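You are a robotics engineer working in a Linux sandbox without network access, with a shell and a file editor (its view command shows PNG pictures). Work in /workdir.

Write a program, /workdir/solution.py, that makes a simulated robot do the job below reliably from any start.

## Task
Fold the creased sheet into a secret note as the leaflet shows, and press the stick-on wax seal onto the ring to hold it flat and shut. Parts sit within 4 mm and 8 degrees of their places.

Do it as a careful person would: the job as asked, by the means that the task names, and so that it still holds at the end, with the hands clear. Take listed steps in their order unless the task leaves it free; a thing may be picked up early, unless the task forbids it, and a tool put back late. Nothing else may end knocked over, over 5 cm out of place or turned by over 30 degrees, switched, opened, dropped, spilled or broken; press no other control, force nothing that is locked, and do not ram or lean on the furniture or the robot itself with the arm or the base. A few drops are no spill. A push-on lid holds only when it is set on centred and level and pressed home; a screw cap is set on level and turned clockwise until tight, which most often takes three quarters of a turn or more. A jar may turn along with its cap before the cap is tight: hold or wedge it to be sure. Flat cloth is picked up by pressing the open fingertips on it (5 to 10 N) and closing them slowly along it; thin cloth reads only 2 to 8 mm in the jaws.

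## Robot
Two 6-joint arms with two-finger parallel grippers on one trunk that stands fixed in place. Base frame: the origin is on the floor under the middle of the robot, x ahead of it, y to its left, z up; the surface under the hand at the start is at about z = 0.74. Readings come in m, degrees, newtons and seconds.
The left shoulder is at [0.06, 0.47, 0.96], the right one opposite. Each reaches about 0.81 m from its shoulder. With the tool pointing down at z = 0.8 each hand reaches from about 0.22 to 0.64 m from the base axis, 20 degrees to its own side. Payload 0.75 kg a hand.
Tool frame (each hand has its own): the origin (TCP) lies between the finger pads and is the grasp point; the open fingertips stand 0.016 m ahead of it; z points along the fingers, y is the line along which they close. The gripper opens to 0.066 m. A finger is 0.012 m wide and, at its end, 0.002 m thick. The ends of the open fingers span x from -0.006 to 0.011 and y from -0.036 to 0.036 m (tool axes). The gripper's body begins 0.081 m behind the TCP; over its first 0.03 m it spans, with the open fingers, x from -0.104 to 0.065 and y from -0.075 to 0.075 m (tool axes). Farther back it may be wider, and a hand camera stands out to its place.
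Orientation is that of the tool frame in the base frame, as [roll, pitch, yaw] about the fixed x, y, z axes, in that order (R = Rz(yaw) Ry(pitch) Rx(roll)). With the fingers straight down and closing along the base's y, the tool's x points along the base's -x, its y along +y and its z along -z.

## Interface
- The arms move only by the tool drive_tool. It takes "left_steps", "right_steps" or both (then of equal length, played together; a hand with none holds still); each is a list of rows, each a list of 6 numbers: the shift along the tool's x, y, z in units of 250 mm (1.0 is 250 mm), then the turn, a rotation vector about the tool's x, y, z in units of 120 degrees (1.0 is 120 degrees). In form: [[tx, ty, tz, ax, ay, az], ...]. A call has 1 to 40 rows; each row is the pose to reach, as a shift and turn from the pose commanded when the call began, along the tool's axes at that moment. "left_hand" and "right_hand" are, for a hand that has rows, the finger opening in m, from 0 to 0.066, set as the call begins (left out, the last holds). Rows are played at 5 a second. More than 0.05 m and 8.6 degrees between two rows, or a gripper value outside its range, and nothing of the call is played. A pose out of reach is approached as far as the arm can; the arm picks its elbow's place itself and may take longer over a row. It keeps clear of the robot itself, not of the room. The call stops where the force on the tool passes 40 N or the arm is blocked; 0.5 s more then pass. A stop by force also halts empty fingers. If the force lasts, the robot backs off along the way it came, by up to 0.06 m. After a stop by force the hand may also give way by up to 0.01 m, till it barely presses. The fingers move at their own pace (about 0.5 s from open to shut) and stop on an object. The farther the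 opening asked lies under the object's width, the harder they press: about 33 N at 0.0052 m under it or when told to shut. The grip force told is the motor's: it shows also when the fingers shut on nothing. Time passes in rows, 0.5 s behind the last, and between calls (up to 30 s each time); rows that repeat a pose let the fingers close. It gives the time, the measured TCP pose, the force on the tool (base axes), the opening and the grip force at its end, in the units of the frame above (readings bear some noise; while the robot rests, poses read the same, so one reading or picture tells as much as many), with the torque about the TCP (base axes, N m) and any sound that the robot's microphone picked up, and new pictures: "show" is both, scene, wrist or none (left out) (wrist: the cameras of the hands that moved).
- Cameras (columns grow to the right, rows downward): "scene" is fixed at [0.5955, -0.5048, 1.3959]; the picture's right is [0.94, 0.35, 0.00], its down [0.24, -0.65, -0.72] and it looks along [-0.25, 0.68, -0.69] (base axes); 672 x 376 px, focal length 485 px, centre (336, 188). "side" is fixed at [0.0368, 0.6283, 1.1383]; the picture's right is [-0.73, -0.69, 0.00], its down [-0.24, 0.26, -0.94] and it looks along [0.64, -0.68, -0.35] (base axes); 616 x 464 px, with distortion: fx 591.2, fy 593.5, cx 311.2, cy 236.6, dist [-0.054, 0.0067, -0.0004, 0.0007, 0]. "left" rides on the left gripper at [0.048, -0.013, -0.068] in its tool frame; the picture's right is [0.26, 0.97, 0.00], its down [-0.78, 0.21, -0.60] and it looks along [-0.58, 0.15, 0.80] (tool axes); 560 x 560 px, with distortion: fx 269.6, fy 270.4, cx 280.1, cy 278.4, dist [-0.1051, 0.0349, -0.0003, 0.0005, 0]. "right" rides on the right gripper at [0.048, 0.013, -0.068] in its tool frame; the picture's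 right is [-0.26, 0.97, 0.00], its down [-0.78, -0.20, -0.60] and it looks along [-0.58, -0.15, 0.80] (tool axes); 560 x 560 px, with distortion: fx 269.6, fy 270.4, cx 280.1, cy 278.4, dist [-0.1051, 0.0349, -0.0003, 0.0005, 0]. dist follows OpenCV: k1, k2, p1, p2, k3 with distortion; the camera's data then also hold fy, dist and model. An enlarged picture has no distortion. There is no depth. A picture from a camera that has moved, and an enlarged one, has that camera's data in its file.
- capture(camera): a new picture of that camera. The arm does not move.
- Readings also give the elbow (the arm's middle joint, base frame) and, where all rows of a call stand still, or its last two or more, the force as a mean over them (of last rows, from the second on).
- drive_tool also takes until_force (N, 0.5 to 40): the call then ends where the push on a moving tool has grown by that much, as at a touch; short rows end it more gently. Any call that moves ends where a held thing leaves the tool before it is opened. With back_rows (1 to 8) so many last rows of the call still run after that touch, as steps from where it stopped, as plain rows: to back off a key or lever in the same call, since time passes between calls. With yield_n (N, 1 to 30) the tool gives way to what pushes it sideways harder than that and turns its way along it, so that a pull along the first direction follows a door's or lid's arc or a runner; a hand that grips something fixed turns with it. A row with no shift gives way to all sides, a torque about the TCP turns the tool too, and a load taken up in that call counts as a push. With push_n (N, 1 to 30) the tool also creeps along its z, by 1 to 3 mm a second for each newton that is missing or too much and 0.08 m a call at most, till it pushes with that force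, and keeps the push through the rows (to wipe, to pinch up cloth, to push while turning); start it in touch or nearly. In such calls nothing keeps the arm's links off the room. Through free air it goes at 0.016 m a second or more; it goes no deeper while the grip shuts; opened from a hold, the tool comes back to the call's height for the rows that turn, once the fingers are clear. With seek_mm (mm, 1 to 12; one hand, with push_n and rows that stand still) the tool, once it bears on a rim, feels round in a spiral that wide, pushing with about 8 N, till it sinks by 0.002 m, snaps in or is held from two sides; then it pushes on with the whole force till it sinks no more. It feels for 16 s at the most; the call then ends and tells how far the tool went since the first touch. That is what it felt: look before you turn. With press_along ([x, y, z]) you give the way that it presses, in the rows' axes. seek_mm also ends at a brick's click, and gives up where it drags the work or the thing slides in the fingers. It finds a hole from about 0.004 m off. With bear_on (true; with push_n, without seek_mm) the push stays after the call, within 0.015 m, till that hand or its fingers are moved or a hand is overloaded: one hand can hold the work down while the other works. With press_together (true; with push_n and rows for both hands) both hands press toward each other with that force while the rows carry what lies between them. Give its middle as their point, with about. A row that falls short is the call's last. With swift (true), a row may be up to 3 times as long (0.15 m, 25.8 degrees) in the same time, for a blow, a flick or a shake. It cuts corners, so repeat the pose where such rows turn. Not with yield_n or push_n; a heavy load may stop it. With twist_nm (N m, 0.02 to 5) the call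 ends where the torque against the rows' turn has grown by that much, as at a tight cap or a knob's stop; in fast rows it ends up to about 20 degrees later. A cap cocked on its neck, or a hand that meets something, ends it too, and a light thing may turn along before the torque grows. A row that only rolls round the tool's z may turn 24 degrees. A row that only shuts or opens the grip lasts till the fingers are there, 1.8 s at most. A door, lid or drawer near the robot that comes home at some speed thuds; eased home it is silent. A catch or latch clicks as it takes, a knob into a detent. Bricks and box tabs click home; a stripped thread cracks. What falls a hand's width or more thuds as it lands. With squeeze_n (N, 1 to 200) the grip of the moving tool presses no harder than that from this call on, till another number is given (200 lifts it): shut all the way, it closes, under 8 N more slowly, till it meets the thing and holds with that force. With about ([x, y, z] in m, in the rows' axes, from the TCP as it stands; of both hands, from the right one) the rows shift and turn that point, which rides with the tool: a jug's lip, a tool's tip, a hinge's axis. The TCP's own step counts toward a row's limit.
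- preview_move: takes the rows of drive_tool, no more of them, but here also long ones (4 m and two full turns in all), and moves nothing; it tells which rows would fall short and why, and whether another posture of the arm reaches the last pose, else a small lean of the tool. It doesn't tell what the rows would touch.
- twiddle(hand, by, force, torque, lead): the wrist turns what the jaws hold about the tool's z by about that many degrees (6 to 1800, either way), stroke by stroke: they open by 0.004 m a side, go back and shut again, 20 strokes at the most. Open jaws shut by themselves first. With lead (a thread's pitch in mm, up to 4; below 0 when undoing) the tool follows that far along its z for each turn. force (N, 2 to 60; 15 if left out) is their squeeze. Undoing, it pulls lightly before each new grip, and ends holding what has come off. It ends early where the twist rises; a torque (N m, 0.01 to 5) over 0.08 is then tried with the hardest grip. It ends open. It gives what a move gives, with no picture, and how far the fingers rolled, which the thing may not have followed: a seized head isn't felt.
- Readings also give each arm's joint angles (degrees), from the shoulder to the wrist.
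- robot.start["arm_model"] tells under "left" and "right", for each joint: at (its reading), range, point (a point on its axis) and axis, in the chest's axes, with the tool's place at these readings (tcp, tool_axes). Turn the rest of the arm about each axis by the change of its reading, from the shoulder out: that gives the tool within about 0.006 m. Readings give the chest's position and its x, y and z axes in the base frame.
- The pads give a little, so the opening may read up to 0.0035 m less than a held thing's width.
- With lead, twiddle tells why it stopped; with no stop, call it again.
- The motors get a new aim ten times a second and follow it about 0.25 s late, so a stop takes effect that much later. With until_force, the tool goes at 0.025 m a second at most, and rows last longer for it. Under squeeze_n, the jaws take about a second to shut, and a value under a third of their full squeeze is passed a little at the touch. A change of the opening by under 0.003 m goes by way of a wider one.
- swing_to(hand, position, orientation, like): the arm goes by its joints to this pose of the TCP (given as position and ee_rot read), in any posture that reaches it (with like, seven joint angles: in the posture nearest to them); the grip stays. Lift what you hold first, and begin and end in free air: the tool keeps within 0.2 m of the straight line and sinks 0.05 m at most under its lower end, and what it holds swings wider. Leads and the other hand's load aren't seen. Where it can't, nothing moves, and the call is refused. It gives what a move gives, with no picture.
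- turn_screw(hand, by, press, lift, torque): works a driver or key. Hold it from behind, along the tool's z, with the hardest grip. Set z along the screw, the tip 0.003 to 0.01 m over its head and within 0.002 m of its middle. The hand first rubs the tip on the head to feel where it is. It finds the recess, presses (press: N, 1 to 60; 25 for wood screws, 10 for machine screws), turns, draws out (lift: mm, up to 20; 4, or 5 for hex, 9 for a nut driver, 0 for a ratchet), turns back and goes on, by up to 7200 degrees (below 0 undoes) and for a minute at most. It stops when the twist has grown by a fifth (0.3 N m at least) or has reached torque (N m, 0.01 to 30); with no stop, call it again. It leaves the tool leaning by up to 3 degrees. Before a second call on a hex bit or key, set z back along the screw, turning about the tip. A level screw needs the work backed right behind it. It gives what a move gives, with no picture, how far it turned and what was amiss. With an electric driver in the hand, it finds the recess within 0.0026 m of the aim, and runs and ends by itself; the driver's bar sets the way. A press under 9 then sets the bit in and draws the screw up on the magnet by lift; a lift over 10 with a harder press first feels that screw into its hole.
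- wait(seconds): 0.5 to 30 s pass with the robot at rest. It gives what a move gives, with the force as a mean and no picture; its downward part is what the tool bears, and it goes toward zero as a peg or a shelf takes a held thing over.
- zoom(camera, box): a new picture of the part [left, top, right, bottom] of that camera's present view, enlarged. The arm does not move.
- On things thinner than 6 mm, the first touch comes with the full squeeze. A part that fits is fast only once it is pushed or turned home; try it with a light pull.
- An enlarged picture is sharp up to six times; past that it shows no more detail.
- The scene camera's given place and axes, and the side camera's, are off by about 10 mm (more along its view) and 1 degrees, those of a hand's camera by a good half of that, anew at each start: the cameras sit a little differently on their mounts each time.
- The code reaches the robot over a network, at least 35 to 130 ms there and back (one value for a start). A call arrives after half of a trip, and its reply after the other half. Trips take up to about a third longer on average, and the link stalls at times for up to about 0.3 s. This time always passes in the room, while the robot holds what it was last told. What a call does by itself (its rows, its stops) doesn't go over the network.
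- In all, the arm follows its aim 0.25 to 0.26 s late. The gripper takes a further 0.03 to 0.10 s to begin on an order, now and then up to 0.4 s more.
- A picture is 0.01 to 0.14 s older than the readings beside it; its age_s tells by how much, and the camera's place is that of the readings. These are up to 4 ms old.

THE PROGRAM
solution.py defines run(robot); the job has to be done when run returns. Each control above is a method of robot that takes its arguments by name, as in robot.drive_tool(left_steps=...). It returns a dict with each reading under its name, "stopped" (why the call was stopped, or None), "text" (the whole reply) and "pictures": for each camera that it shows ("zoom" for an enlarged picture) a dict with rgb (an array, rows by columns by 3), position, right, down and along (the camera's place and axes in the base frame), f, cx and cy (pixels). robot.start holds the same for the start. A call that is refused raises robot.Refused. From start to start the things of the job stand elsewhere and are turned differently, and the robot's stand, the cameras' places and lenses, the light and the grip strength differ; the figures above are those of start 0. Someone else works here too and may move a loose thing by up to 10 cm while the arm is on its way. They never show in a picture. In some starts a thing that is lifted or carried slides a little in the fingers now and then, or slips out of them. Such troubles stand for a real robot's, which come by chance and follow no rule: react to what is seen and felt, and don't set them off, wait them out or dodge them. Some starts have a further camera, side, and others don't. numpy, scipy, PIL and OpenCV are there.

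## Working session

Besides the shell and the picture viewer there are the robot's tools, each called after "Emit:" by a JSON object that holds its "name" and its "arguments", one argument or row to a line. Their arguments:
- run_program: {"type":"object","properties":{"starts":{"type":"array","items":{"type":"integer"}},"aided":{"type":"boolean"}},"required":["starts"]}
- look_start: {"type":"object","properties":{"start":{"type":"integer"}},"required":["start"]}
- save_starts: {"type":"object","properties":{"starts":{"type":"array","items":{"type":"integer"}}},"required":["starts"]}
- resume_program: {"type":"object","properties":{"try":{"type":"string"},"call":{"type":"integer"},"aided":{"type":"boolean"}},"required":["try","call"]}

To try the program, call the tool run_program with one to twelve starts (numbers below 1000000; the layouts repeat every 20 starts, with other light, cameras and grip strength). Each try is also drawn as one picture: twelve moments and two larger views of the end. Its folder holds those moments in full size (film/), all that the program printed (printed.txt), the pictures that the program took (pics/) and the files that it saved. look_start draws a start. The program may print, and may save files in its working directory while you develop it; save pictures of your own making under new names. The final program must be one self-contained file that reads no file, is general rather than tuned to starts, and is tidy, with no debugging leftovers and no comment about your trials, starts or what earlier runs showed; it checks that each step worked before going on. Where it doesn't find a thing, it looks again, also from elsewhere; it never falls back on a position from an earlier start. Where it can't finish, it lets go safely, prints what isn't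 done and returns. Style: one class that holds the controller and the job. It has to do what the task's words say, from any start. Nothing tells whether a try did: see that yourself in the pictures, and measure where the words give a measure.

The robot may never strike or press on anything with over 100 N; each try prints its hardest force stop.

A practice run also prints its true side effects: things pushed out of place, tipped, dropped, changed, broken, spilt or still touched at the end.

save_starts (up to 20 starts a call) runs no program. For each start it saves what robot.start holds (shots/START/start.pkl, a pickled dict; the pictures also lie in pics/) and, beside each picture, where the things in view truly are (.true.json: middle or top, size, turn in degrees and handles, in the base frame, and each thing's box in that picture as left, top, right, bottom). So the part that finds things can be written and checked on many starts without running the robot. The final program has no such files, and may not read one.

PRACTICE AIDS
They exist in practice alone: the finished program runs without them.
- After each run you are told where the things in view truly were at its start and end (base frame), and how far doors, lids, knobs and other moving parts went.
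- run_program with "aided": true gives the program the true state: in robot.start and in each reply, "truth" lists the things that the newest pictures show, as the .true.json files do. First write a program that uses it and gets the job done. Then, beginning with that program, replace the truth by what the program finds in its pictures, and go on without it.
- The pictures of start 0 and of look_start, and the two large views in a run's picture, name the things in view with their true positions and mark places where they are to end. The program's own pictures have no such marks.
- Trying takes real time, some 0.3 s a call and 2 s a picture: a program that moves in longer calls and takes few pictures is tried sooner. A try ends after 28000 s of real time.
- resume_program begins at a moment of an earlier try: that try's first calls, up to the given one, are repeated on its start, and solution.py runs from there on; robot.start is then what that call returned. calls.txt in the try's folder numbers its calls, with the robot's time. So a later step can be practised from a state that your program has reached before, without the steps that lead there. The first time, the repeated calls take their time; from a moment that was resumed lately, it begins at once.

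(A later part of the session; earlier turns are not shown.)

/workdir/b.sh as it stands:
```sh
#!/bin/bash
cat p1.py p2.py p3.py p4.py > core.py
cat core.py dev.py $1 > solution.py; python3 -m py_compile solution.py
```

```bash
cd /workdir; cat mock.py | head -50; timeout 500 python3 mock.py 9; tail -12 /tmp/mock9/log.txt | cut -c1-200
```

```text
# smoke test: kinematic robot, flat-shaded pictures, the sheet does what the controller expects
import os,sys,inspect
exec(open('/workdir/off.py').read())
os.makedirs('/tmp/mock'+sys.argv[1],exist_ok=True); os.chdir('/tmp/mock'+sys.argv[1])
exec(open('/workdir/dev.py').read())
def covered0(picture, outlines):
    """A mask of the pixels inside outlines that are given in the camera's frame."""
    cover = np.zeros(picture["rgb"].shape[:2], "f4")
    for outline in outlines:
        ring = np.linspace(outline, np.roll(outline, -1, 0), 24, endpoint=False, axis=1).reshape(-1, 3)
        if (ring[:, 2] > 0.01).any():
            cv2.fillPoly(cover, [np.clip(project(picture, ring[ring[:, 2] > 0.01]), -3000, 3000).round().astype("i4")], 1)
    return cover


class Mock:
    class Refused(Exception): pass
    def __init__(s,n):
        s.k=make(n); s.start=s.k.robot.start; s.k.reading=s.start; s.T=things(n); s.lay=s.k.lay['now'].copy(); s.t=0
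        if n in(7,9,19): s.k.far=(0.7,0)
        s.q={h:s.k.joints(h) for h in HANDS}; s.cmd={h:s.k.read_pose(h) for h in HANDS}; s.w={h:WIDE for h in HANDS}; s.held=None
        t=s.T['stick-on wax seal']; s.seal=pose(turn(UP*t['yaw']*DEG),np.array(t['centre'])-UP*.002); s.hold=s.seal.copy()
    def tool(s,h): return s.k.chain(h,s.q[h])[2]
    def read(s):
        r={'t':s.t,'stopped':None,'text':'','pictures':{}}
        for h in HANDS:
            T=s.tool(h); q=np.zeros(7); q[JOINTS]=s.q[h]/DEG
            r.update({h+'_position':T[:3,3].tolist(),h+'_ee_rot':Rotation.from_matrix(T[:3,:3]).as_euler('xyz',degrees=True).tolist(),h+'_joint angles':q.round(1).tolist(),h+'_gripper_width':s.w[h]})
        return r
    def swing_to(s,hand,**k): s.cmd[hand]=s.tool(hand); return s.read()
    def drive_tool(s,**k):
        for h in HANDS:
            if h+'_steps' not in k: continue
            s.w[h]=k.get(h+'_hand',s.w[h])
            if h=='right':
                if s.w[h]==0 and (s.held is not None or (np.linalg.norm(apply(s.tool(h),(0,0,.016))-s.seal[:3,3])<.006)):
                    s.w[h]=.0445; s.held=np.linalg.inv(s.tool(h))@s.seal if s.held is None else s.held
                else: s.held=None
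            for r in k[h+'_steps']:
                c=s.cmd[h]@pose(turn(np.array(r[3:])*120*DEG),np.array(r[:3])*.25); a=s.k.invert(h,c,s.q[h]); a=a+s.k.sag(h,a)
                s.q[h]=np.clip(s.q[h],a-DEAD_BAND,a+DEAD_BAND); s.t+=.2
                T=s.tool(h); z=apply(T,TIP_CORNERS)[:,2].min()-TABLE-(.0015 if s.held is not None else 0)
                if z<0: s.q[h]=s.k.invert(h,lifted(T,-z),s.q[h])
            s.cmd[h]=c; s.t+=.5
            if s.held is not None: s.seal=s.tool('right')@s.held
        return s.read()
    def capture(s,camera):
        p=dict(s.start['pictures'][camera]); C=s.tool(camera)@s.k.mount[camera]; V=np.linalg.inv(C)
        p.update(position=C[:3,3],right=C[:3,0],down=C[:3,1],along=C[:3,2])
        big=dict(p,rgb=np.zeros((1680,1680,3)),f=p['f']*3,fy=p['fy']*3,cx=p['cx']*3,cy=p['cy']*3); im=np.full((1680,1680,3),120,'u1')
  confirm right 125/1 sur 0 d [ 0. -0. -0.]
t1544 check_grasp miss [-0.3 -0.3  6.9] ring [  0.3 -17.7] z 748.4 
  confirm right 100/0 sur 0 d [ 0. -0. -0.]
t1548 check_grasp miss [-2.2 -2.4 -0.4] ring [  0.2 -18. ] z 741.1 
  confirm right 125/1 sur 0 d [ 0. -0. -0.]
t1549 check_grasp miss [-0.3 -0.3  6.9] ring [  0.3 -17.7] z 748.4 
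  confirm right 100/0 sur 0 d [ 0.  0. -0.]
t1553 check_grasp miss [-2.2 -2.4 -0.4] ring [  0.2 -18. ] z 741.1 
t1555 set_seal ring [  0.2 -18.    1.5] grasp [  0.    2.5 -89.8]  | T - - - -
t1581 seal_note False miss 3.2  | T - - - -
Not done: seal (it does not stay in place).
END 1586.5000000001621 [  -2.8  -22.3    3.8 1000. ]
```

```bash
cd /workdir; ./b.sh
```

```text
(no output)
```

Emit:
{"name": "run_program", "arguments": {
  "starts": [76,74,69,70,71,73,78,79,61,65,66,62],
  "aided": true
}}

```text
start 76: the program ran to its end; ended at 1000 s after 512 calls; force stops 0; side effects: none; picture: runs/044_start76/film.png
truly, at the start (base frame, m): creased sheet middle [0.364, 0.035, 0.74], turned -91.0 degrees; stick-on wax seal middle [0.319, -0.23, 0.787], turned -114.0 degrees; seal holder middle [0.348, -0.243, 0.762], turned -114.0 degrees; creased sheet front flap middle [0.289, 0.037, 0.75], turned to 17.8 degrees (shut 180.0, open 0.0); creased sheet hem middle [0.436, 0.034, 0.749], turned to 19.9 degrees (shut 180.0, open 0.0); creased sheet left corner middle [0.274, 0.155, 0.751], turned to -16.0 degrees (shut -180.0, open 0.0); creased sheet right corner middle [0.269, -0.08, 0.751], turned to -16.0 degrees (shut -180.0, open 0.0); leaflet middle [0.614, -0.008, 0.873], turned -79.0 degrees; grooved post middle [0.33, -0.465, 0.785], turned -180.0 degrees; grooved post middle [0.265, -0.465, 0.785], turned 0.0 degrees; grooved post middle [0.33, -0.53, 0.785], turned -90.0 degrees; post box roof middle [0.46, -0.495, 0.765], turned -90.0 degrees; grooved post middle [0.265, -0.53, 0.785], turned -90.0 degrees
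truly, at the end (base frame, m): creased sheet middle [0.326, -0.009, 0.74], turned 3.0 degrees; stick-on wax seal middle [0.328, -0.026, 0.744], turned 3.0 degrees; seal holder middle [0.348, -0.243, 0.762], turned -114.0 degrees; grooved post middle [0.33, -0.465, 0.785], turned -180.0 degrees; grooved post middle [0.265, -0.465, 0.785], turned 0.0 degrees; grooved post middle [0.33, -0.53, 0.785], turned -90.0 degrees; grooved post middle [0.265, -0.53, 0.785], turned -90.0 degrees; post box roof middle [0.46, -0.495, 0.765], turned -90.0 degrees; creased sheet front flap middle [0.327, -0.024, 0.741], turned to 180.0 degrees (shut 180.0, open 0.0); creased sheet left corner middle [0.232, -0.035, 0.741], turned to -179.9 degrees (shut -180.0, open 0.0); creased sheet right corner middle [0.423, -0.024, 0.741], turned to -179.9 degrees (shut -180.0, open 0.0); creased sheet hem middle [0.325, 0.01, 0.742], turned to 180.0 degrees (shut 180.0, open 0.0); post box base middle [0.385, -0.67, 0.75], turned -90.0 degrees; leaflet middle [0.614, -0.008, 0.873], turned -79.0 degrees
truly, parts that move: creased sheet front flap turns from 180 (shut) to 0 (open) degrees: 17.8 at the start, 16.7 to 180.1 on the way, 180 at the end; creased sheet hem turns from 180 (shut) to 0 (open) degrees: 19.9 at the start, 19.4 to 180.1 on the way, 180 at the end; creased sheet left corner turns from -180 (shut) to 0 (open) degrees: -16 at the start, -180.1 to -16 on the way, -179.9 at the end; creased sheet right corner turns from -180 (shut) to 0 (open) degrees: -16 at the start, -180.1 to -15.9 on the way, -179.9 at the end

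start 74: the program ran to its end; ended at 891 s after 453 calls; force stops 0; side effects: none; picture: runs/044_start74/film.png
truly, at the start (base frame, m): creased sheet middle [0.437, 0.124, 0.74], turned -96.0 degrees; stick-on wax seal middle [0.374, -0.123, 0.787], turned -99.0 degrees; creased sheet left corner middle [0.357, 0.25, 0.751], turned to -16.0 degrees (shut -180.0, open 0.0); creased sheet front flap middle [0.362, 0.132, 0.75], turned to 17.9 degrees (shut 180.0, open 0.0); seal holder middle [0.405, -0.128, 0.762], turned -99.0 degrees; creased sheet hem middle [0.508, 0.117, 0.749], turned to 20.0 degrees (shut 180.0, open 0.0); creased sheet right corner middle [0.332, 0.017, 0.751], turned to -16.0 degrees (shut -180.0, open 0.0); grooved post middle [0.315, -0.365, 0.785], turned 0.0 degrees; grooved post middle [0.38, -0.365, 0.785], turned 180.0 degrees; leaflet middle [0.64, 0.04, 0.873], turned -97.0 degrees; grooved post middle [0.315, -0.43, 0.785], turned -90.0 degrees; grooved post middle [0.38, -0.43, 0.785], turned -90.0 degrees; post box roof middle [0.51, -0.395, 0.765], turned -90.0 degrees
truly, at the end (base frame, m): creased sheet middle [0.354, 0.024, 0.74], turned 0.0 degrees; stick-on wax seal middle [0.353, 0.006, 0.744], turned -1.0 degrees; grooved post middle [0.315, -0.365, 0.785], turned 0.0 degrees; grooved post middle [0.38, -0.365, 0.785], turned 180.0 degrees; grooved post middle [0.315, -0.43, 0.785], turned -90.0 degrees; grooved post middle [0.38, -0.43, 0.785], turned -90.0 degrees; seal holder middle [0.405, -0.127, 0.762], turned -99.0 degrees; post box roof middle [0.51, -0.395, 0.765], turned -90.0 degrees; creased sheet hem middle [0.354, 0.043, 0.742], turned to 180.0 degrees (shut 180.0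, open 0.0); post box base middle [0.435, -0.57, 0.75], turned -90.0 degrees; creased sheet front flap middle [0.354, 0.009, 0.741], turned to 180.0 degrees (shut 180.0, open 0.0); creased sheet left corner middle [0.258, 0.005, 0.741], turned to -179.8 degrees (shut -180.0, open 0.0); creased sheet right corner middle [0.449, 0.003, 0.741], turned to -179.8 degrees (shut -180.0, open 0.0); leaflet middle [0.64, 0.04, 0.873], turned -97.0 degrees
truly, parts that move: creased sheet left corner turns from -180 (shut) to 0 (open) degrees: -16 at the start, -180.1 to -16 on the way, -179.8 at the end; creased sheet front flap turns from 180 (shut) to 0 (open) degrees: 17.9 at the start, 17.9 to 180.1 on the way, 180 at the end; creased sheet hem turns from 180 (shut) to 0 (open) degrees: 20 at the start, 19.3 to 180.1 on the way, 180 at the end; creased sheet right corner turns from -180 (shut) to 0 (open) degrees: -16 at the start, -180.1 to -16 on the way, -179.8 at the end

start 69: the program ran to its end; ended at 862 s after 424 calls; force stops 0; side effects: none; picture: runs/044_start69/film.png
truly, at the start (base frame, m): creased sheet middle [0.424, 0.106, 0.74], turned -24.0 degrees; stick-on wax seal middle [0.434, -0.175, 0.787], turned -71.0 degrees; seal holder middle [0.464, -0.165, 0.762], turned -71.0 degrees; creased sheet front flap middle [0.392, 0.036, 0.75], turned to 17.8 degrees (shut 180.0, open 0.0); grooved post middle [0.365, -0.365, 0.785], turned 0.0 degrees; creased sheet right corner middle [0.492, -0.027, 0.751], turned to -16.0 degrees (shut -180.0, open 0.0); creased sheet left corner middle [0.279, 0.069, 0.751], turned to -16.0 degrees (shut -180.0, open 0.0); grooved post middle [0.43, -0.365, 0.785], turned 180.0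 degrees; creased sheet hem middle [0.453, 0.171, 0.749], turned to 19.9 degrees (shut 180.0, open 0.0); grooved post middle [0.365, -0.43, 0.785], turned -90.0 degrees; grooved post middle [0.43, -0.43, 0.785], turned -90.0 degrees; post box roof middle [0.56, -0.395, 0.765], turned -90.0 degrees
truly, at the end (base frame, m): creased sheet middle [0.424, -0.027, 0.74], turned -5.0 degrees; stick-on wax seal middle [0.423, -0.044, 0.744], turned -5.0 degrees; grooved post middle [0.365, -0.365, 0.785], turned 0.0 degrees; grooved post middle [0.43, -0.365, 0.785], turned 180.0 degrees; grooved post middle [0.365, -0.43, 0.785], turned -90.0 degrees; grooved post middle [0.43, -0.43, 0.785], turned -90.0 degrees; seal holder middle [0.464, -0.166, 0.762], turned -71.0 degrees; post box roof middle [0.56, -0.395, 0.765], turned -90.0 degrees; creased sheet left corner middle [0.327, -0.039, 0.741], turned to -179.8 degrees (shut -180.0, open 0.0); creased sheet front flap middle [0.423, -0.042, 0.741], turned to 180.0 degrees (shut 180.0, open 0.0); post box base middle [0.485, -0.57, 0.75], turned -90.0 degrees; creased sheet hem middle [0.426, -0.008, 0.742], turned to 180.0 degrees (shut 180.0, open 0.0); creased sheet right corner middle [0.518, -0.055, 0.741], turned to -179.8 degrees (shut -180.0, open 0.0)
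truly, parts that move: creased sheet front flap turns from 180 (shut) to 0 (open) degrees: 17.8 at the start, 17.8 to 180.1 on the way, 180 at the end; creased sheet right corner turns from -180 (shut) to 0 (open) degrees: -16 at the start, -180.1 to -16 on the way, -179.8 at the end; creased sheet left corner turns from -180 (shut) to 0 (open) degrees: -16 at the start, -180.1 to -16 on the way, -179.8 at the end; creased sheet hem turns from 180 (shut) to 0 (open) degrees: 19.9 at the start, 19.6 to 180.1 on the way, 180 at the end

start 70: the program ran to its end; ended at 892 s after 436 calls; force stops 0; side effects: none; picture: runs/044_start70/film.png
truly, at the start (base frame, m): creased sheet middle [0.455, 0.061, 0.74], turned -50.0 degrees; stick-on wax seal middle [0.352, -0.18, 0.787], turned -88.0 degrees; seal holder middle [0.383, -0.179, 0.762], turned -88.0 degrees; creased sheet right corner middle [0.458, -0.088, 0.751], turned to -16.0 degrees (shut -180.0, open 0.0); creased sheet front flap middle [0.396, 0.013, 0.75], turned to 17.8 degrees (shut 180.0, open 0.0); creased sheet left corner middle [0.308, 0.093, 0.751], turned to -16.0 degrees (shut -180.0, open 0.0); grooved post middle [0.365, -0.465, 0.785], turned 0.0 degrees; grooved post middle [0.43, -0.465, 0.785], turned 180.0 degrees; creased sheet hem middle [0.51, 0.107, 0.749], turned to 19.9 degrees (shut 180.0, open 0.0); grooved post middle [0.43, -0.53, 0.785], turned -90.0 degrees; post box roof middle [0.56, -0.495, 0.765], turned -90.0 degrees
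truly, at the end (base frame, m): creased sheet middle [0.415, -0.02, 0.74], turned -2.0 degrees; stick-on wax seal middle [0.415, -0.037, 0.744], turned -2.0 degrees; grooved post middle [0.365, -0.465, 0.785], turned 0.0 degrees; seal holder middle [0.383, -0.179, 0.762], turned -88.0 degrees; grooved post middle [0.43, -0.465, 0.785], turned 180.0 degrees; grooved post middle [0.365, -0.53, 0.785], turned -90.0 degrees; grooved post middle [0.43, -0.53, 0.785], turned -90.0 degrees; creased sheet left corner middle [0.319, -0.038, 0.741], turned to -180.0 degrees (shut -180.0, open 0.0); creased sheet front flap middle [0.415, -0.035, 0.741], turned to 179.9 degrees (shut 180.0, open 0.0); post box roof middle [0.56, -0.495, 0.765], turned -90.0 degrees; creased sheet hem middle [0.416, -0.001, 0.742], turned to 180.0 degrees (shut 180.0, open 0.0); creased sheet right corner middle [0.51, -0.043, 0.741], turned to -180.0 degrees (shut -180.0, open 0.0)
truly, parts that move: creased sheet right corner turns from -180 (shut) to 0 (open) degrees: -16 at the start, -180.1 to -16 on the way, -180 at the end; creased sheet front flap turns from 180 (shut) to 0 (open) degrees: 17.8 at the start, 17.8 to 180.1 on the way, 179.9 at the end; creased sheet left corner turns from -180 (shut) to 0 (open) degrees: -16 at the start, -180.1 to -16 on the way, -180 at the end; creased sheet hem turns from 180 (shut) to 0 (open) degrees: 19.9 at the start, 19.3 to 180.1 on the way, 180 at the end

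start 71: the program ran to its end; ended at 1113 s after 543 calls; force stops 0; side effects: none; picture: runs/044_start71/film.png
truly, at the start (base frame, m): creased sheet middle [0.396, 0.058, 0.74], turned -110.0 degrees; stick-on wax seal middle [0.517, -0.184, 0.787], turned -69.0 degrees; seal holder middle [0.546, -0.173, 0.762], turned -69.0 degrees; creased sheet left corner middle [0.35, 0.2, 0.751], turned to -16.0 degrees (shut -180.0, open 0.0); creased sheet front flap middle [0.324, 0.084, 0.75], turned to 17.9 degrees (shut 180.0, open 0.0); creased sheet right corner middle [0.268, -0.02, 0.751], turned to -16.0 degrees (shut -180.0, open 0.0); grooved post middle [0.38, -0.415, 0.785], turned 180.0 degrees; creased sheet hem middle [0.463, 0.033, 0.749], turned to 20.0 degrees (shut 180.0, open 0.0); grooved post middle [0.315, -0.415, 0.785], turned 0.0 degrees; grooved post middle [0.38, -0.48, 0.785], turned -90.0 degrees; grooved post middle [0.315, -0.48, 0.785], turned -90.0 degrees; post box roof middle [0.51, -0.445, 0.765], turned -90.0 degrees
truly, at the end (base frame, m): creased sheet middle [0.34, 0.026, 0.74], turned 1.0 degrees; stick-on wax seal middle [0.34, 0.007, 0.744], turned 1.0 degrees; grooved post middle [0.315, -0.415, 0.785], turned 0.0 degrees; grooved post middle [0.38, -0.415, 0.785], turned 180.0 degrees; grooved post middle [0.315, -0.48, 0.785], turned -90.0 degrees; grooved post middle [0.38, -0.48, 0.785], turned -90.0 degrees; post box roof middle [0.51, -0.445, 0.765], turned -90.0 degrees; seal holder middle [0.546, -0.172, 0.762], turned -69.0 degrees; creased sheet hem middle [0.34, 0.045, 0.742], turned to 180.0 degrees (shut 180.0, open 0.0); creased sheet front flap middle [0.34, 0.012,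 0.741], turned to 180.0 degrees (shut 180.0, open 0.0); creased sheet left corner middle [0.245, 0.005, 0.741], turned to -179.8 degrees (shut -180.0, open 0.0); creased sheet right corner middle [0.436, 0.008, 0.741], turned to -179.8 degrees (shut -180.0, open 0.0); post box base middle [0.435, -0.62, 0.75], turned -90.0 degrees
truly, parts that move: creased sheet left corner turns from -180 (shut) to 0 (open) degrees: -16 at the start, -180.1 to -16 on the way, -179.8 at the end; creased sheet front flap turns from 180 (shut) to 0 (open) degrees: 17.9 at the start, 17.6 to 180.1 on the way, 180 at the end; creased sheet right corner turns from -180 (shut) to 0 (open) degrees: -16 at the start, -180.1 to -16 on the way, -179.8 at the end; creased sheet hem turns from 180 (shut) to 0 (open) degrees: 20 at the start, 19.1 to 180.1 on the way, 180 at the end

start 73: the program ran to its end; ended at 898 s after 471 calls; force stops 0; side effects: none; picture: runs/044_start73/film.png
truly, at the start (base frame, m): creased sheet middle [0.416, 0.124, 0.74], turned -102.0 degrees; stick-on wax seal middle [0.361, -0.112, 0.787], turned -108.0 degrees; creased sheet left corner middle [0.35, 0.258, 0.751], turned to -16.0 degrees (shut -180.0, open 0.0); seal holder middle [0.391, -0.122, 0.762], turned -108.0 degrees; creased sheet front flap middle [0.342, 0.14, 0.75], turned to 17.8 degrees (shut 180.0, open 0.0); creased sheet right corner middle [0.301, 0.029, 0.751], turned to -16.0 degrees (shut -180.0, open 0.0); creased sheet hem middle [0.487, 0.109, 0.749], turned to 19.9 degrees (shut 180.0, open 0.0); grooved post middle [0.33, -0.365, 0.785], turned 180.0 degrees; grooved post middle [0.265, -0.365, 0.785], turned 0.0 degrees; leaflet middle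 [0.671, 0.085, 0.873], turned -82.0 degrees; grooved post middle [0.33, -0.43, 0.785], turned -90.0 degrees; grooved post middle [0.265, -0.43, 0.785], turned -90.0 degrees; post box roof middle [0.46, -0.395, 0.765], turned -90.0 degrees
truly, at the end (base frame, m): creased sheet middle [0.337, 0.031, 0.74], turned -4.0 degrees; stick-on wax seal middle [0.335, 0.013, 0.744], turned -5.0 degrees; grooved post middle [0.33, -0.365, 0.785], turned 180.0 degrees; grooved post middle [0.265, -0.365, 0.785], turned 0.0 degrees; grooved post middle [0.33, -0.43, 0.785], turned -90.0 degrees; grooved post middle [0.265, -0.43, 0.785], turned -90.0 degrees; post box roof middle [0.46, -0.395, 0.765], turned -90.0 degrees; seal holder middle [0.391, -0.122, 0.762], turned -108.0 degrees; creased sheet hem middle [0.339, 0.05, 0.742], turned to 180.0 degrees (shut 180.0, open 0.0); post box base middle [0.385, -0.57, 0.75], turned -90.0 degrees; creased sheet front flap middle [0.336, 0.017, 0.741], turned to 180.0 degrees (shut 180.0, open 0.0); creased sheet left corner middle [0.24, 0.018, 0.741], turned to -179.8 degrees (shut -180.0, open 0.0); creased sheet right corner middle [0.431, 0.004, 0.741], turned to -179.8 degrees (shut -180.0, open 0.0); leaflet middle [0.671, 0.085, 0.873], turned -82.0 degrees
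truly, parts that move: creased sheet left corner turns from -180 (shut) to 0 (open) degrees: -16 at the start, -180.1 to -16 on the way, -179.8 at the end; creased sheet front flap turns from 180 (shut) to 0 (open) degrees: 17.8 at the start, 17.8 to 180.1 on the way, 180 at the end; creased sheet right corner turns from -180 (shut) to 0 (open) degrees: -16 at the start, -180.1 to -16 on the way, -179.8 at the end; creased sheet hem turns from 180 (shut) to 0 (open) degrees: 19.9 at the start, 19.7 to 180.1 on the way, 180 at the end

start 78: the program ran to its end; ended at 1285 s after 706 calls; force stops 0; side effects: none; picture: runs/044_start78/film.png
truly, at the start (base frame, m): creased sheet middle [0.367, 0.074, 0.74], turned -95.0 degrees; stick-on wax seal middle [0.477, -0.107, 0.787], turned -66.0 degrees; creased sheet left corner middle [0.285, 0.199, 0.751], turned to -16.0 degrees (shut -180.0, open 0.0); creased sheet hem middle [0.439, 0.068, 0.749], turned to 20.0 degrees (shut 180.0, open 0.0); creased sheet front flap middle [0.292, 0.081, 0.75], turned to 17.9 degrees (shut 180.0, open 0.0); creased sheet right corner middle [0.265, -0.035, 0.751], turned to -16.0 degrees (shut -180.0, open 0.0); grooved post middle [0.265, -0.365, 0.785], turned 0.0 degrees; seal holder middle [0.506, -0.094, 0.762], turned -66.0 degrees; grooved post middle [0.33, -0.365, 0.785], turned 180.0 degrees; leaflet middle [0.695, -0.014, 0.873], turned -91.0 degrees; grooved post middle [0.265, -0.43, 0.785], turned -90.0 degrees; grooved post middle [0.33, -0.43, 0.785], turned -90.0 degrees
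truly, at the end (base frame, m): creased sheet middle [0.353, 0.042, 0.74], turned 7.0 degrees; stick-on wax seal middle [0.354, 0.024, 0.744], turned 7.0 degrees; grooved post middle [0.33, -0.365, 0.785], turned 180.0 degrees; grooved post middle [0.265, -0.365, 0.785], turned 0.0 degrees; grooved post middle [0.33, -0.43, 0.785], turned -90.0 degrees; grooved post middle [0.265, -0.43, 0.785], turned -90.0 degrees; post box roof middle [0.46, -0.395, 0.765], turned -90.0 degrees; creased sheet hem middle [0.35, 0.061, 0.742], turned to 180.0 degrees (shut 180.0, open 0.0); post box base middle [0.385, -0.57, 0.75], turned -90.0 degrees; seal holder middle [0.506, -0.093, 0.762], turned -66.0 degrees; creased sheet front flap middle [0.354, 0.028, 0.741], turned to 180.0 degrees (shut 180.0, open 0.0); creased sheet right corner middle [0.45, 0.035, 0.741], turned to -179.9 degrees (shut -180.0, open 0.0); creased sheet left corner middle [0.26, 0.01, 0.741], turned to -179.9 degrees (shut -180.0, open 0.0)
truly, parts that move: creased sheet left corner turns from -180 (shut) to 0 (open) degrees: -16 at the start, -180.1 to -15.9 on the way, -179.9 at the end; creased sheet hem turns from 180 (shut) to 0 (open) degrees: 20 at the start, 19.1 to 180.1 on the way, 180 at the end; creased sheet front flap turns from 180 (shut) to 0 (open) degrees: 17.9 at the start, 17.6 to 180.1 on the way, 180 at the end; creased sheet right corner turns from -180 (shut) to 0 (open) degrees: -16 at the start, -180.1 to -16 on the way, -179.9 at the end

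start 79: the program ran to its end; ended at 841 s after 413 calls; force stops 1, the hardest at 40 N; side effects: none; picture: runs/044_start79/film.png
truly, at the start (base frame, m): creased sheet middle [0.412, 0.103, 0.74], turned 9.0 degrees; stick-on wax seal middle [0.42, -0.076, 0.787], turned -127.0 degrees; seal holder middle [0.445, -0.095, 0.762], turned -127.0 degrees; creased sheet left corner middle [0.311, -0.008, 0.751], turned to -16.0 degrees (shut -180.0, open 0.0); creased sheet front flap middle [0.424, 0.028, 0.75], turned to 17.8 degrees (shut 180.0, open 0.0); grooved post middle [0.38, -0.315, 0.785], turned -180.0 degrees; grooved post middle [0.315, -0.315, 0.785], turned 0.0 degrees; creased sheet right corner middle [0.542, 0.03, 0.751], turned to -16.0 degrees (shut -180.0, open 0.0); creased sheet hem middle [0.4, 0.173, 0.749], turned to 19.9 degrees (shut 180.0, open 0.0); grooved post middle [0.38, -0.38, 0.785], turned -90.0 degrees; grooved post middle [0.315, -0.38, 0.785], turned -90.0 degrees; post box roof middle [0.51, -0.345, 0.765], turned -90.0 degrees; leaflet middle [0.763, -0.005, 0.873], turned -87.0 degrees
truly, at the end (base frame, m): creased sheet middle [0.388, 0.08, 0.74], turned 11.0 degrees; stick-on wax seal middle [0.42, -0.076, 0.787], turned -127.0 degrees; grooved post middle [0.315, -0.315, 0.785], turned 0.0 degrees; grooved post middle [0.315, -0.38, 0.785], turned -90.0 degrees; grooved post middle [0.38, -0.315, 0.785], turned -180.0 degrees; grooved post middle [0.38, -0.38, 0.785], turned -90.0 degrees; creased sheet hem middle [0.38, 0.124, 0.768], turned to 94.5 degrees (shut 180.0, open 0.0); post box roof middle [0.51, -0.345, 0.765], turned -90.0 degrees; post box base middle [0.435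, -0.52, 0.75], turned -90.0 degrees; seal holder middle [0.445, -0.095, 0.762], turned -127.0 degrees; creased sheet left corner middle [0.284, 0.05, 0.76], turned to -81.9 degrees (shut -180.0, open 0.0); creased sheet front flap middle [0.391, 0.065, 0.744], turned to 174.4 degrees (shut 180.0, open 0.0); creased sheet right corner middle [0.487, 0.079, 0.749], turned to -161.7 degrees (shut -180.0, open 0.0); slotted wall middle [0.328, -0.705, 0.783], turned -90.0 degrees; plywood wall middle [0.366, -0.705, 0.783], turned -90.0 degrees; plywood wall middle [0.404, -0.705, 0.783], turned -90.0 degrees
truly, parts that move: creased sheet left corner turns from -180 (shut) to 0 (open) degrees: -16 at the start, -161.7 to -16 on the way, -81.9 at the end; creased sheet front flap turns from 180 (shut) to 0 (open) degrees: 17.8 at the start, 17 to 180.1 on the way, 174.4 at the end; creased sheet right corner turns from -180 (shut) to 0 (open) degrees: -16 at the start, -180.1 to -16 on the way, -161.7 at the end; creased sheet hem turns from 180 (shut) to 0 (open) degrees: 19.9 at the start, 16.4 to 159 on the way, 94.5 at the end

start 61: the program ran to its end; ended at 980 s after 479 calls; force stops 0; side effects: none; picture: runs/044_start61/film.png
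truly, at the start (base frame, m): creased sheet middle [0.404, 0.055, 0.74], turned -58.0 degrees; stick-on wax seal middle [0.388, -0.222, 0.787], turned -105.0 degrees; creased sheet left corner middle [0.263, 0.105, 0.751], turned to -16.0 degrees (shut -180.0, open 0.0); creased sheet front flap middle [0.34, 0.015, 0.75], turned to 17.8 degrees (shut 180.0, open 0.0); creased sheet hem middle [0.465, 0.093, 0.749], turned to 19.9 degrees (shut 180.0, open 0.0); creased sheet right corner middle [0.388, -0.094, 0.751], turned to -16.0 degrees (shut -180.0, open 0.0); seal holder middle [0.418, -0.23, 0.762], turned -105.0 degrees; grooved post middle [0.33, -0.465, 0.785], turned 180.0 degrees; grooved post middle [0.265, -0.465, 0.785], turned 0.0 degrees; leaflet middle [0.681, -0.048, 0.873], turned -98.0 degrees
truly, at the end (base frame, m): creased sheet middle [0.335, 0.036, 0.74], turned 0.0 degrees; stick-on wax seal middle [0.334, 0.017, 0.744], turned 0.0 degrees; grooved post middle [0.33, -0.465, 0.785], turned 180.0 degrees; seal holder middle [0.418, -0.23, 0.762], turned -105.0 degrees; grooved post middle [0.265, -0.465, 0.785], turned 0.0 degrees; grooved post middle [0.33, -0.53, 0.785], turned -90.0 degrees; grooved post middle [0.265, -0.53, 0.785], turned -90.0 degrees; post box roof middle [0.46, -0.495, 0.765], turned -90.0 degrees; creased sheet hem middle [0.335, 0.055, 0.742], turned to 180.0 degrees (shut 180.0, open 0.0); creased sheet front flap middle [0.335, 0.021, 0.741], turned to 180.0 degrees (shut 180.0, open 0.0); creased sheet left corner middle [0.239, 0.017, 0.741], turned to -179.8 degrees (shut -180.0, open 0.0); creased sheet right corner middle [0.431, 0.015, 0.741], turned to -179.8 degrees (shut -180.0, open 0.0);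 post box base middle [0.385, -0.67, 0.75], turned -90.0 degrees
truly, parts that move: creased sheet left corner turns from -180 (shut) to 0 (open) degrees: -16 at the start, -180.1 to -16 on the way, -179.8 at the end; creased sheet front flap turns from 180 (shut) to 0 (open) degrees: 17.8 at the start, 17.8 to 180.1 on the way, 180 at the end; creased sheet hem turns from 180 (shut) to 0 (open) degrees: 19.9 at the start, 19 to 180.1 on the way, 180 at the end; creased sheet right corner turns from -180 (shut) to 0 (open) degrees: -16 at the start, -180.1 to -16 on the way, -179.8 at the end

start 65: the program ran to its end; ended at 889 s after 428 calls; force stops 0; side effects: none; picture: runs/044_start65/film.png
truly, at the start (base frame, m): creased sheet middle [0.427, 0.242, 0.74], turned -71.0 degrees; stick-on wax seal middle [0.382, -0.127, 0.787], turned -119.0 degrees; creased sheet hem middle [0.495, 0.265, 0.749], turned to 19.9 degrees (shut 180.0, open 0.0); creased sheet left corner middle [0.301, 0.321, 0.751], turned to -16.0 degrees (shut -180.0, open 0.0); creased sheet front flap middle [0.355, 0.216, 0.75], turned to 17.8 degrees (shut 180.0, open 0.0); seal holder middle [0.409, -0.142, 0.762], turned -119.0 degrees; creased sheet right corner middle [0.379, 0.1, 0.751], turned to -16.0 degrees (shut -180.0, open 0.0); grooved post middle [0.265, -0.315, 0.785], turned 0.0 degrees; grooved post middle [0.33, -0.315, 0.785], turned -180.0 degrees; grooved post middle [0.265, -0.38, 0.785], turned -90.0 degrees; grooved post middle [0.33, -0.38, 0.785], turned -90.0 degrees; leaflet middle [0.668, -0.014, 0.873], turned -99.0 degrees
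truly, at the end (base frame, m): creased sheet middle [0.355, 0.028, 0.74], turned 3.0 degrees; stick-on wax seal middle [0.355, 0.01, 0.744], turned 2.0 degrees; grooved post middle [0.33, -0.315, 0.785], turned -180.0 degrees; grooved post middle [0.265, -0.315, 0.785], turned 0.0 degrees; grooved post middle [0.33, -0.38, 0.785], turned -90.0 degrees; grooved post middle [0.265, -0.38, 0.785], turned -90.0 degrees; post box roof middle [0.46, -0.345, 0.765], turned -90.0 degrees; seal holder middle [0.409, -0.142, 0.762], turned -119.0 degrees; post box base middle [0.385, -0.52, 0.75], turned -90.0 degrees; creased sheet hem middle [0.354, 0.047, 0.742], turned to 180.0 degrees (shut 180.0, open 0.0); creased sheet front flap middle [0.356, 0.013, 0.741], turned to 180.0 degrees (shut 180.0, open 0.0); creased sheet left corner middle [0.26, 0.004, 0.741], turned to -179.9 degrees (shut -180.0, open 0.0); creased sheet right corner middle [0.451, 0.012, 0.741], turned to -179.9 degrees (shut -180.0, open 0.0); plywood wall middle [0.316, -0.705, 0.783], turned -90.0 degrees; plywood wall middle [0.354, -0.705, 0.783], turned -90.0 degrees; slotted wall middle [0.278, -0.705, 0.783], turned -90.0 degrees
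truly, parts that move: creased sheet hem turns from 180 (shut) to 0 (open) degrees: 19.9 at the start, 19.2 to 180.1 on the way, 180 at the end; creased sheet left corner turns from -180 (shut) to 0 (open) degrees: -16 at the start, -180.1 to -16 on the way, -179.9 at the end; creased sheet front flap turns from 180 (shut) to 0 (open) degrees: 17.8 at the start, 17.8 to 180.1 on the way, 180 at the end; creased sheet right corner turns from -180 (shut) to 0 (open) degrees: -16 at the start, -180.1 to -16 on the way, -179.9 at the end

start 66: the program ran to its end; ended at 915 s after 448 calls; force stops 0; side effects: none; picture: runs/044_start66/film.png
truly, at the start (base frame, m): creased sheet middle [0.41, 0.028, 0.74], turned -90.0 degrees; stick-on wax seal middle [0.438, -0.18, 0.787], turned -73.0 degrees; grooved post middle [0.33, -0.365, 0.785], turned -180.0 degrees; grooved post middle [0.265, -0.365, 0.785], turned 0.0 degrees; creased sheet left corner middle [0.317, 0.145, 0.751], turned to -16.0 degrees (shut -180.0, open 0.0); seal holder middle [0.468, -0.171, 0.762], turned -73.0 degrees; creased sheet right corner middle [0.318, -0.089, 0.751], turned to -16.0 degrees (shut -180.0, open 0.0); creased sheet front flap middle [0.334, 0.028, 0.75], turned to 17.8 degrees (shut 180.0, open 0.0); grooved post middle [0.33, -0.43, 0.785], turned -90.0 degrees; grooved post middle [0.265, -0.43, 0.785], turned -90.0 degrees; post box roof middle [0.46, -0.395, 0.765], turned -90.0 degrees; creased sheet hem middle [0.482, 0.028, 0.749], turned to 19.9 degrees (shut 180.0, open 0.0); leaflet middle [0.634, 0.122, 0.873], turned -81.0 degrees
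truly, at the end (base frame, m): creased sheet middle [0.337, 0.036, 0.74], turned -1.0 degrees; stick-on wax seal middle [0.336, 0.018, 0.744], turned -1.0 degrees; grooved post middle [0.33, -0.365, 0.785], turned -180.0 degrees; grooved post middle [0.265, -0.365, 0.785], turned 0.0 degrees; grooved post middle [0.33, -0.43, 0.785], turned -90.0 degrees; grooved post middle [0.265, -0.43, 0.785], turned -90.0 degrees; post box roof middle [0.46, -0.395, 0.765], turned -90.0 degrees; seal holder middle [0.468, -0.171, 0.762], turned -73.0 degrees; creased sheet hem middle [0.337, 0.055, 0.742], turned to 180.0 degrees (shut 180.0, open 0.0); post box base middle [0.385, -0.57, 0.75], turned -90.0 degrees; creased sheet front flap middle [0.336, 0.022, 0.741], turned to 180.0 degrees (shut 180.0, open 0.0); creased sheet left corner middle [0.241, 0.019, 0.741], turned to -179.8 degrees (shut -180.0, open 0.0); creased sheet right corner middle [0.432, 0.014, 0.741], turned to -179.8 degrees (shut -180.0, open 0.0); leaflet middle [0.634, 0.122, 0.873], turned -81.0 degrees
truly, parts that move: creased sheet left corner turns from -180 (shut) to 0 (open) degrees: -16 at the start, -180.1 to -16 on the way, -179.8 at the end; creased sheet right corner turns from -180 (shut) to 0 (open) degrees: -16 at the start, -180.1 to -16 on the way, -179.8 at the end; creased sheet front flap turns from 180 (shut) to 0 (open) degrees: 17.8 at the start, 17.5 to 180.1 on the way, 180 at the end; creased sheet hem turns from 180 (shut) to 0 (open) degrees: 19.9 at the start, 19.3 to 180.1 on the way, 180 at the end

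start 62: the program ran to its end; ended at 825 s after 415 calls; force stops 0; side effects: none; picture: runs/044_start62/film.png
truly, at the start (base frame, m): creased sheet middle [0.408, 0.105, 0.74], turned -143.0 degrees; stick-on wax seal middle [0.411, -0.096, 0.787], turned -121.0 degrees; seal holder middle [0.438, -0.113, 0.762], turned -121.0 degrees; creased sheet front flap middle [0.363, 0.166, 0.75], turned to 17.8 degrees (shut 180.0, open 0.0); creased sheet left corner middle [0.447, 0.25, 0.751], turned to -16.0 degrees (shut -180.0, open 0.0); creased sheet hem middle [0.451, 0.048, 0.749], turned to 19.9 degrees (shut 180.0, open 0.0); grooved post middle [0.38, -0.315, 0.785], turned 180.0 degrees; grooved post middle [0.315, -0.315, 0.785], turned 0.0 degrees; creased sheet right corner middle [0.258, 0.11, 0.751], turned to -16.0 degrees (shut -180.0, open 0.0); grooved post middle [0.315, -0.38, 0.785], turned -90.0 degrees; grooved post middle [0.38, -0.38, 0.785], turned -90.0 degrees; post box roof middle [0.51, -0.345, 0.765], turned -90.0 degrees; leaflet middle [0.755, 0.173, 0.873], turned -92.0 degrees
truly, at the end (base frame, m): creased sheet middle [0.355, 0.019, 0.74], turned 4.0 degrees; stick-on wax seal middle [0.357, 0.003, 0.744], turned 4.0 degrees; grooved post middle [0.315, -0.315, 0.785], turned 0.0 degrees; grooved post middle [0.38, -0.315, 0.785], turned 180.0 degrees; grooved post middle [0.315, -0.38, 0.785], turned -90.0 degrees; grooved post middle [0.38, -0.38, 0.785], turned -90.0 degrees; post box roof middle [0.51, -0.345, 0.765], turned -90.0 degrees; seal holder middle [0.438, -0.112, 0.762], turned -121.0 degrees; post box base middle [0.435, -0.52, 0.75], turned -90.0 degrees; creased sheet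 hem middle [0.354, 0.038, 0.742], turned to 180.0 degrees (shut 180.0, open 0.0); creased sheet left corner middle [0.261, -0.007, 0.741], turned to -179.9 degrees (shut -180.0, open 0.0); creased sheet front flap middle [0.356, 0.004, 0.741], turned to 180.0 degrees (shut 180.0, open 0.0); creased sheet right corner middle [0.452, 0.005, 0.741], turned to -179.9 degrees (shut -180.0, open 0.0); slotted wall middle [0.328, -0.705, 0.783], turned -90.0 degrees; plywood wall middle [0.366, -0.705, 0.783], turned -90.0 degrees; plywood wall middle [0.404, -0.705, 0.783], turned -90.0 degrees
truly, parts that move: creased sheet front flap turns from 180 (shut) to 0 (open) degrees: 17.8 at the start, 17.8 to 180.1 on the way, 180 at the end; creased sheet left corner turns from -180 (shut) to 0 (open) degrees: -16 at the start, -180.1 to -16 on the way, -179.9 at the end; creased sheet hem turns from 180 (shut) to 0 (open) degrees: 19.9 at the start, 19.3 to 180.1 on the way, 180 at the end; creased sheet right corner turns from -180 (shut) to 0 (open) degrees: -16 at the start, -180.1 to -15.9 on the way, -179.9 at the end
```

```bash
cd /workdir; cp core.py old/core_run044.py; grep -v "  confirm" runs/044_start79/log.txt | cut -c1-210
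```

```text
t18 locate 175/1 E [17. 16. 16. 20.] [414. 109.  15.] | T 18 16 16 20 (412 103 9)
t48 calibrate left n7 fingers 5 far [664. -40.] near/left [200. 440.] E [18. 16. 16. 20.] [412. 110.  10.] | T 18 16 16 20 (412 103 9)
t77 calibrate right n13 fingers 5 far [664. -60.] near/left [196. 430.] E [18. 16. 16. 20.] [413. 107.  10.] | T 18 16 16 20 (412 103 9)
t80 find_seal [ 422.8  -72.4 -126.6] z785 holder [448.5 -91.5] | TS [0.42, -0.076, 0.787] -127.0 0 
t100 drag [386. 114.  10.] | T 17 16 16 20 (390 113 9)
t104 locate 163/0 E [17. 16. 16. 19.] [391. 116.  10.] | T 17 16 16 20 (390 113 9)
t120 bring 0 margin 14.4 | T 17 16 16 20 (390 114 9)
t143 fold 0 | T 82 16 16 20 (389 115 9)
  views [('158/2', [79.0, 16.0, 15.0, 21.0]), ('165/6', [79.0, 13.0, 12.0, 20.0]), ('173/1', [78.0, 11.0, 13.0, 20.0])]
t164 locate 173/1 E [81. 15. 16. 20.] [390. 119.  10.] | T 81 16 16 20 (389 116 9)
t178 bring 0 margin 15.5 | T 81 16 16 20 (389 117 9)
t226 fold 0 | T 175 16 16 20 (388 116 8)
  views [('143/3', [174.0, 16.0, 15.0, 19.0]), ('170/1', [175.0, 17.0, 16.0, 20.0]), ('178/1', [174.0, 14.0, 14.0, 21.0])]
t247 locate 178/1 E [174.  15.  15.  21.] [389. 120.   9.] | T 174 16 16 20 (387 118 9)
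t265 drag [386.   98.    9.3] | T 175 16 16 20 (390 104 9)
t269 locate 145/3 E [174.  15.  14.  20.] [393. 106.  10.] | T 175 16 16 20 (390 104 9)
t284 bring 1 margin 9.0 | T 180 16 16 20 (390 103 9)
t304 fold 1 | T 180 82 16 18 (390 99 10)
  views [('143/3', [174.0, 175.0, 13.0, 19.0]), ('151/4', [173.0, 176.0, 12.0, 19.0]), ('176/4', [173.0, 178.0, 11.0, 19.0])]
  new lay, surprise 438 176/4 E [173. 176.  12.  20.] [391.  99.  11.] | T 175 82 16 19 (389 96 10)
t331 locate 176/4 E [173. 177.  12.  20.] [391.  99.  11.] | T 175 82 16 19 (389 96 10)
t351 bring 2 margin 16.9 | T 180 82 16 19 (389 95 10)
t374 fold 2 | T 180 82 80 19 (388 94 10)
  views [('153/0', [175.0, 177.0, 79.0, 19.0]), ('160/3', [174.0, 177.0, 77.0, 19.0]), ('177/2', [174.0, 178.0, 81.0, 19.0])]
t399 locate 177/2 E [175. 177.  80.  19.] [390.  95.  11.] | T 175 82 80 19 (387 92 10)
t419 bring 2 margin 16.9 | T 180 82 80 19 (386 91 10)
t459 fold 2 | T 180 82 162 19 (384 91 11)
  views [('141/0', [175.0, 178.0, 162.0, 18.0]), ('152/0', [174.0, 178.0, 163.0, 19.0]), ('172/5', [171.0, 178.0, 163.0, 19.0])]
t484 locate 172/5 E [172. 178. 163.  19.] [386.  93.  12.] | T 174 82 162 19 (383 90 11)
t506 bring 3 margin 20.0 | T 180 82 162 19 (383 88 11)
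t527 fold 3 | T 180 82 162 79 (386 85 11)
  views [('148/2', [172.0, 178.0, 164.0, 79.0]), ('152/15', [170.0, 178.0, 164.0, 79.0]), ('153/6', [170.0, 178.0, 163.0, 78.0])]
t551 locate 153/6 E [171. 178. 164.  79.] [388.  89.  12.] | T 174 82 162 79 (386 84 12)
t569 bring 3 margin 20.0 | T 180 82 162 78 (386 82 12)
!! t593 bear RuntimeError('the left hand was stopped: stopped in row 14 (left hand): the force on the tool passed its limit at 40 N (the readings are from after the stop); the commanded pose is now the measured
  views [('130/8', [172.0, 163.0, 162.0, 95.0]), ('182/1', [169.0, 177.0, 164.0, 95.0]), ('156/7', [170.0, 178.0, 162.0, 94.0])]
  new lay, surprise 458 156/7 E [172. 163. 163.  94.] [391.  84.  12.] | T 174 82 162 94 (388 80 11)
t625 locate 156/7 E [168. 176. 164.  94.] [391.  85.  12.] | T 174 82 162 94 (388 80 11)
!! t648 settle RuntimeError('the right hand does not get to its place') | T 174 82 162 94 (388 80 11) ['stops so far: 1, the hardest at 40 N']
t657 locate 126/16 E [169. 176. 164.  94.] [391.  85.  12.] | T 174 82 162 94 (388 80 11)
!! t674 settle RuntimeError('the right hand does not get to its place') | T 174 82 162 94 (388 80 11) ['stops so far: 1, the hardest at 40 N']
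t684 locate 127/16 E [169. 176. 164.  94.] [391.  84.  12.] | T 174 82 162 94 (388 80 11)
!! t701 settle RuntimeError('the right hand does not get to its place') | T 174 82 162 94 (388 80 11) ['stops so far: 1, the hardest at 40 N']
t711 locate 126/16 E [170. 176. 164.  94.] [391.  84.  12.] | T 174 82 162 94 (388 80 11)
!! t728 settle RuntimeError('the right hand does not get to its place') | T 174 82 162 94 (388 80 11) ['stops so far: 1, the hardest at 40 N']
t738 locate 126/14 E [170. 176. 164.  94.] [391.  84.  12.] | T 174 82 162 94 (388 80 11)
!! t755 settle RuntimeError('the right hand does not get to its place') | T 174 82 162 94 (388 80 11) ['stops so far: 1, the hardest at 40 N']
t764 locate 126/16 E [170. 176. 164.  94.] [391.  85.  12.] | T 174 82 162 94 (388 80 11)
!! t782 settle RuntimeError('the right hand does not get to its place') | T 174 82 162 94 (388 80 11) ['stops so far: 1, the hardest at 40 N']
t791 locate 126/18 E [170. 176. 164.  94.] [391.  84.  12.] | T 174 82 162 94 (388 80 11)
!! t809 settle RuntimeError('the right hand does not get to its place') | T 174 82 162 94 (388 80 11) ['stops so far: 1, the hardest at 40 N']
t818 locate 124/16 E [170. 176. 164.  94.] [391.  84.  12.] | T 174 82 162 94 (388 80 11)
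!! t836 settle RuntimeError('the right hand does not get to its place') | T 174 82 162 94 (388 80 11) ['stops so far: 1, the hardest at 40 N']
Not done: hem, seal (the right hand does not get to its place).
END t841 | T 174 82 162 94 (388 80 11) | TS [0.42, -0.076, 0.787] -127.0 0 real 514
```

```bash
cd /workdir; for d in runs/044_*; do echo "== $d $(grep -c ' drag ' $d/log.txt) drags; $(grep ' fold [0-9] |' $d/log.txt | grep -v turn_sheet | awk '{printf "%s:%s ",$3,$(6+$3)}') $(grep 'seal_note True' $d/log.txt | cut -d' ' -f4-5) $(grep END $d/log.txt | sed 's/.*real/real/')"; [ $d != runs/044_start79 ] && grep '!!\|not recog\|Not done' $d/log.txt | cut -c1-170; done
```

```text
== runs/044_start61 2 drags; 0:81 0:175 1:84 1:108 1:162 2:82 2:162 3:84 3:171  miss 1.3 real 662
== runs/044_start62 1 drags; 0:80 0:175 1:85 1:162 2:82 2:162 3:83 3:171  miss 2.0 real 548
== runs/044_start65 2 drags; 0:80 0:174 1:84 1:162 2:86 2:162 3:83 3:171  miss 0.3 real 599
== runs/044_start66 4 drags; 0:80 0:175 1:84 1:162 2:83 2:162 3:83 3:171  miss 0.4 real 636
== runs/044_start69 1 drags; 0:79 0:175 1:84 1:162 2:83 2:162 3:83 3:171  miss 0.8 real 555
== runs/044_start70 2 drags; 0:81 0:175 1:84 1:162 2:85 2:162 3:82 3:171  miss 1.9 real 585
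== runs/044_start71 3 drags; 0:80 0:175 1:82 1:162 2:82 2:107 2:162 3:82 3:171  miss 1.3 real 763
!! t242 confirm RuntimeError('the sheet has been moved') | T 79 16 16 19 (412 39 -3) []
!! t269 confirm RuntimeError('the sheet has been moved') | T 78 16 16 19 (411 41 -3) []
!! t298 confirm RuntimeError('the sheet has been moved') | T 78 16 16 19 (410 42 -3) []
!! t330 confirm RuntimeError('the sheet has been moved') | T 77 16 16 19 (408 45 -3) []
== runs/044_start73 3 drags; 0:80 0:175 1:83 1:162 2:83 2:162 3:83 3:171  miss 0.7 real 595
== runs/044_start74 3 drags; 0:81 0:175 1:85 1:162 2:84 2:162 3:83 3:171  miss 0.3 real 589
!! t192 bear RuntimeError('the left hand was stopped: out of reach') | T 80 16 16 19 (362 138 -1) ["left hand out of reach, approached as far as the arm can: row 5 (row 5
!! t211 bear RuntimeError('the left hand was stopped: out of reach') | T 79 16 16 19 (360 140 -1) ["left hand out of reach, approached as far as the arm can: row 4 (row 4
== runs/044_start76 8 drags; 0:81 0:175 1:84 1:162 2:83 2:162 3:82 3:171  miss 1.3 real 662
  not recognised 109/3
== runs/044_start78 3 drags; 0:82 0:175 1:83 1:162 2:85 2:162 3:82 3:171  miss 0.8 real 888
  not recognised 146/0
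== runs/044_start79 2 drags; 0:82 0:175 1:82 2:80 2:162 3:79   real 514
```

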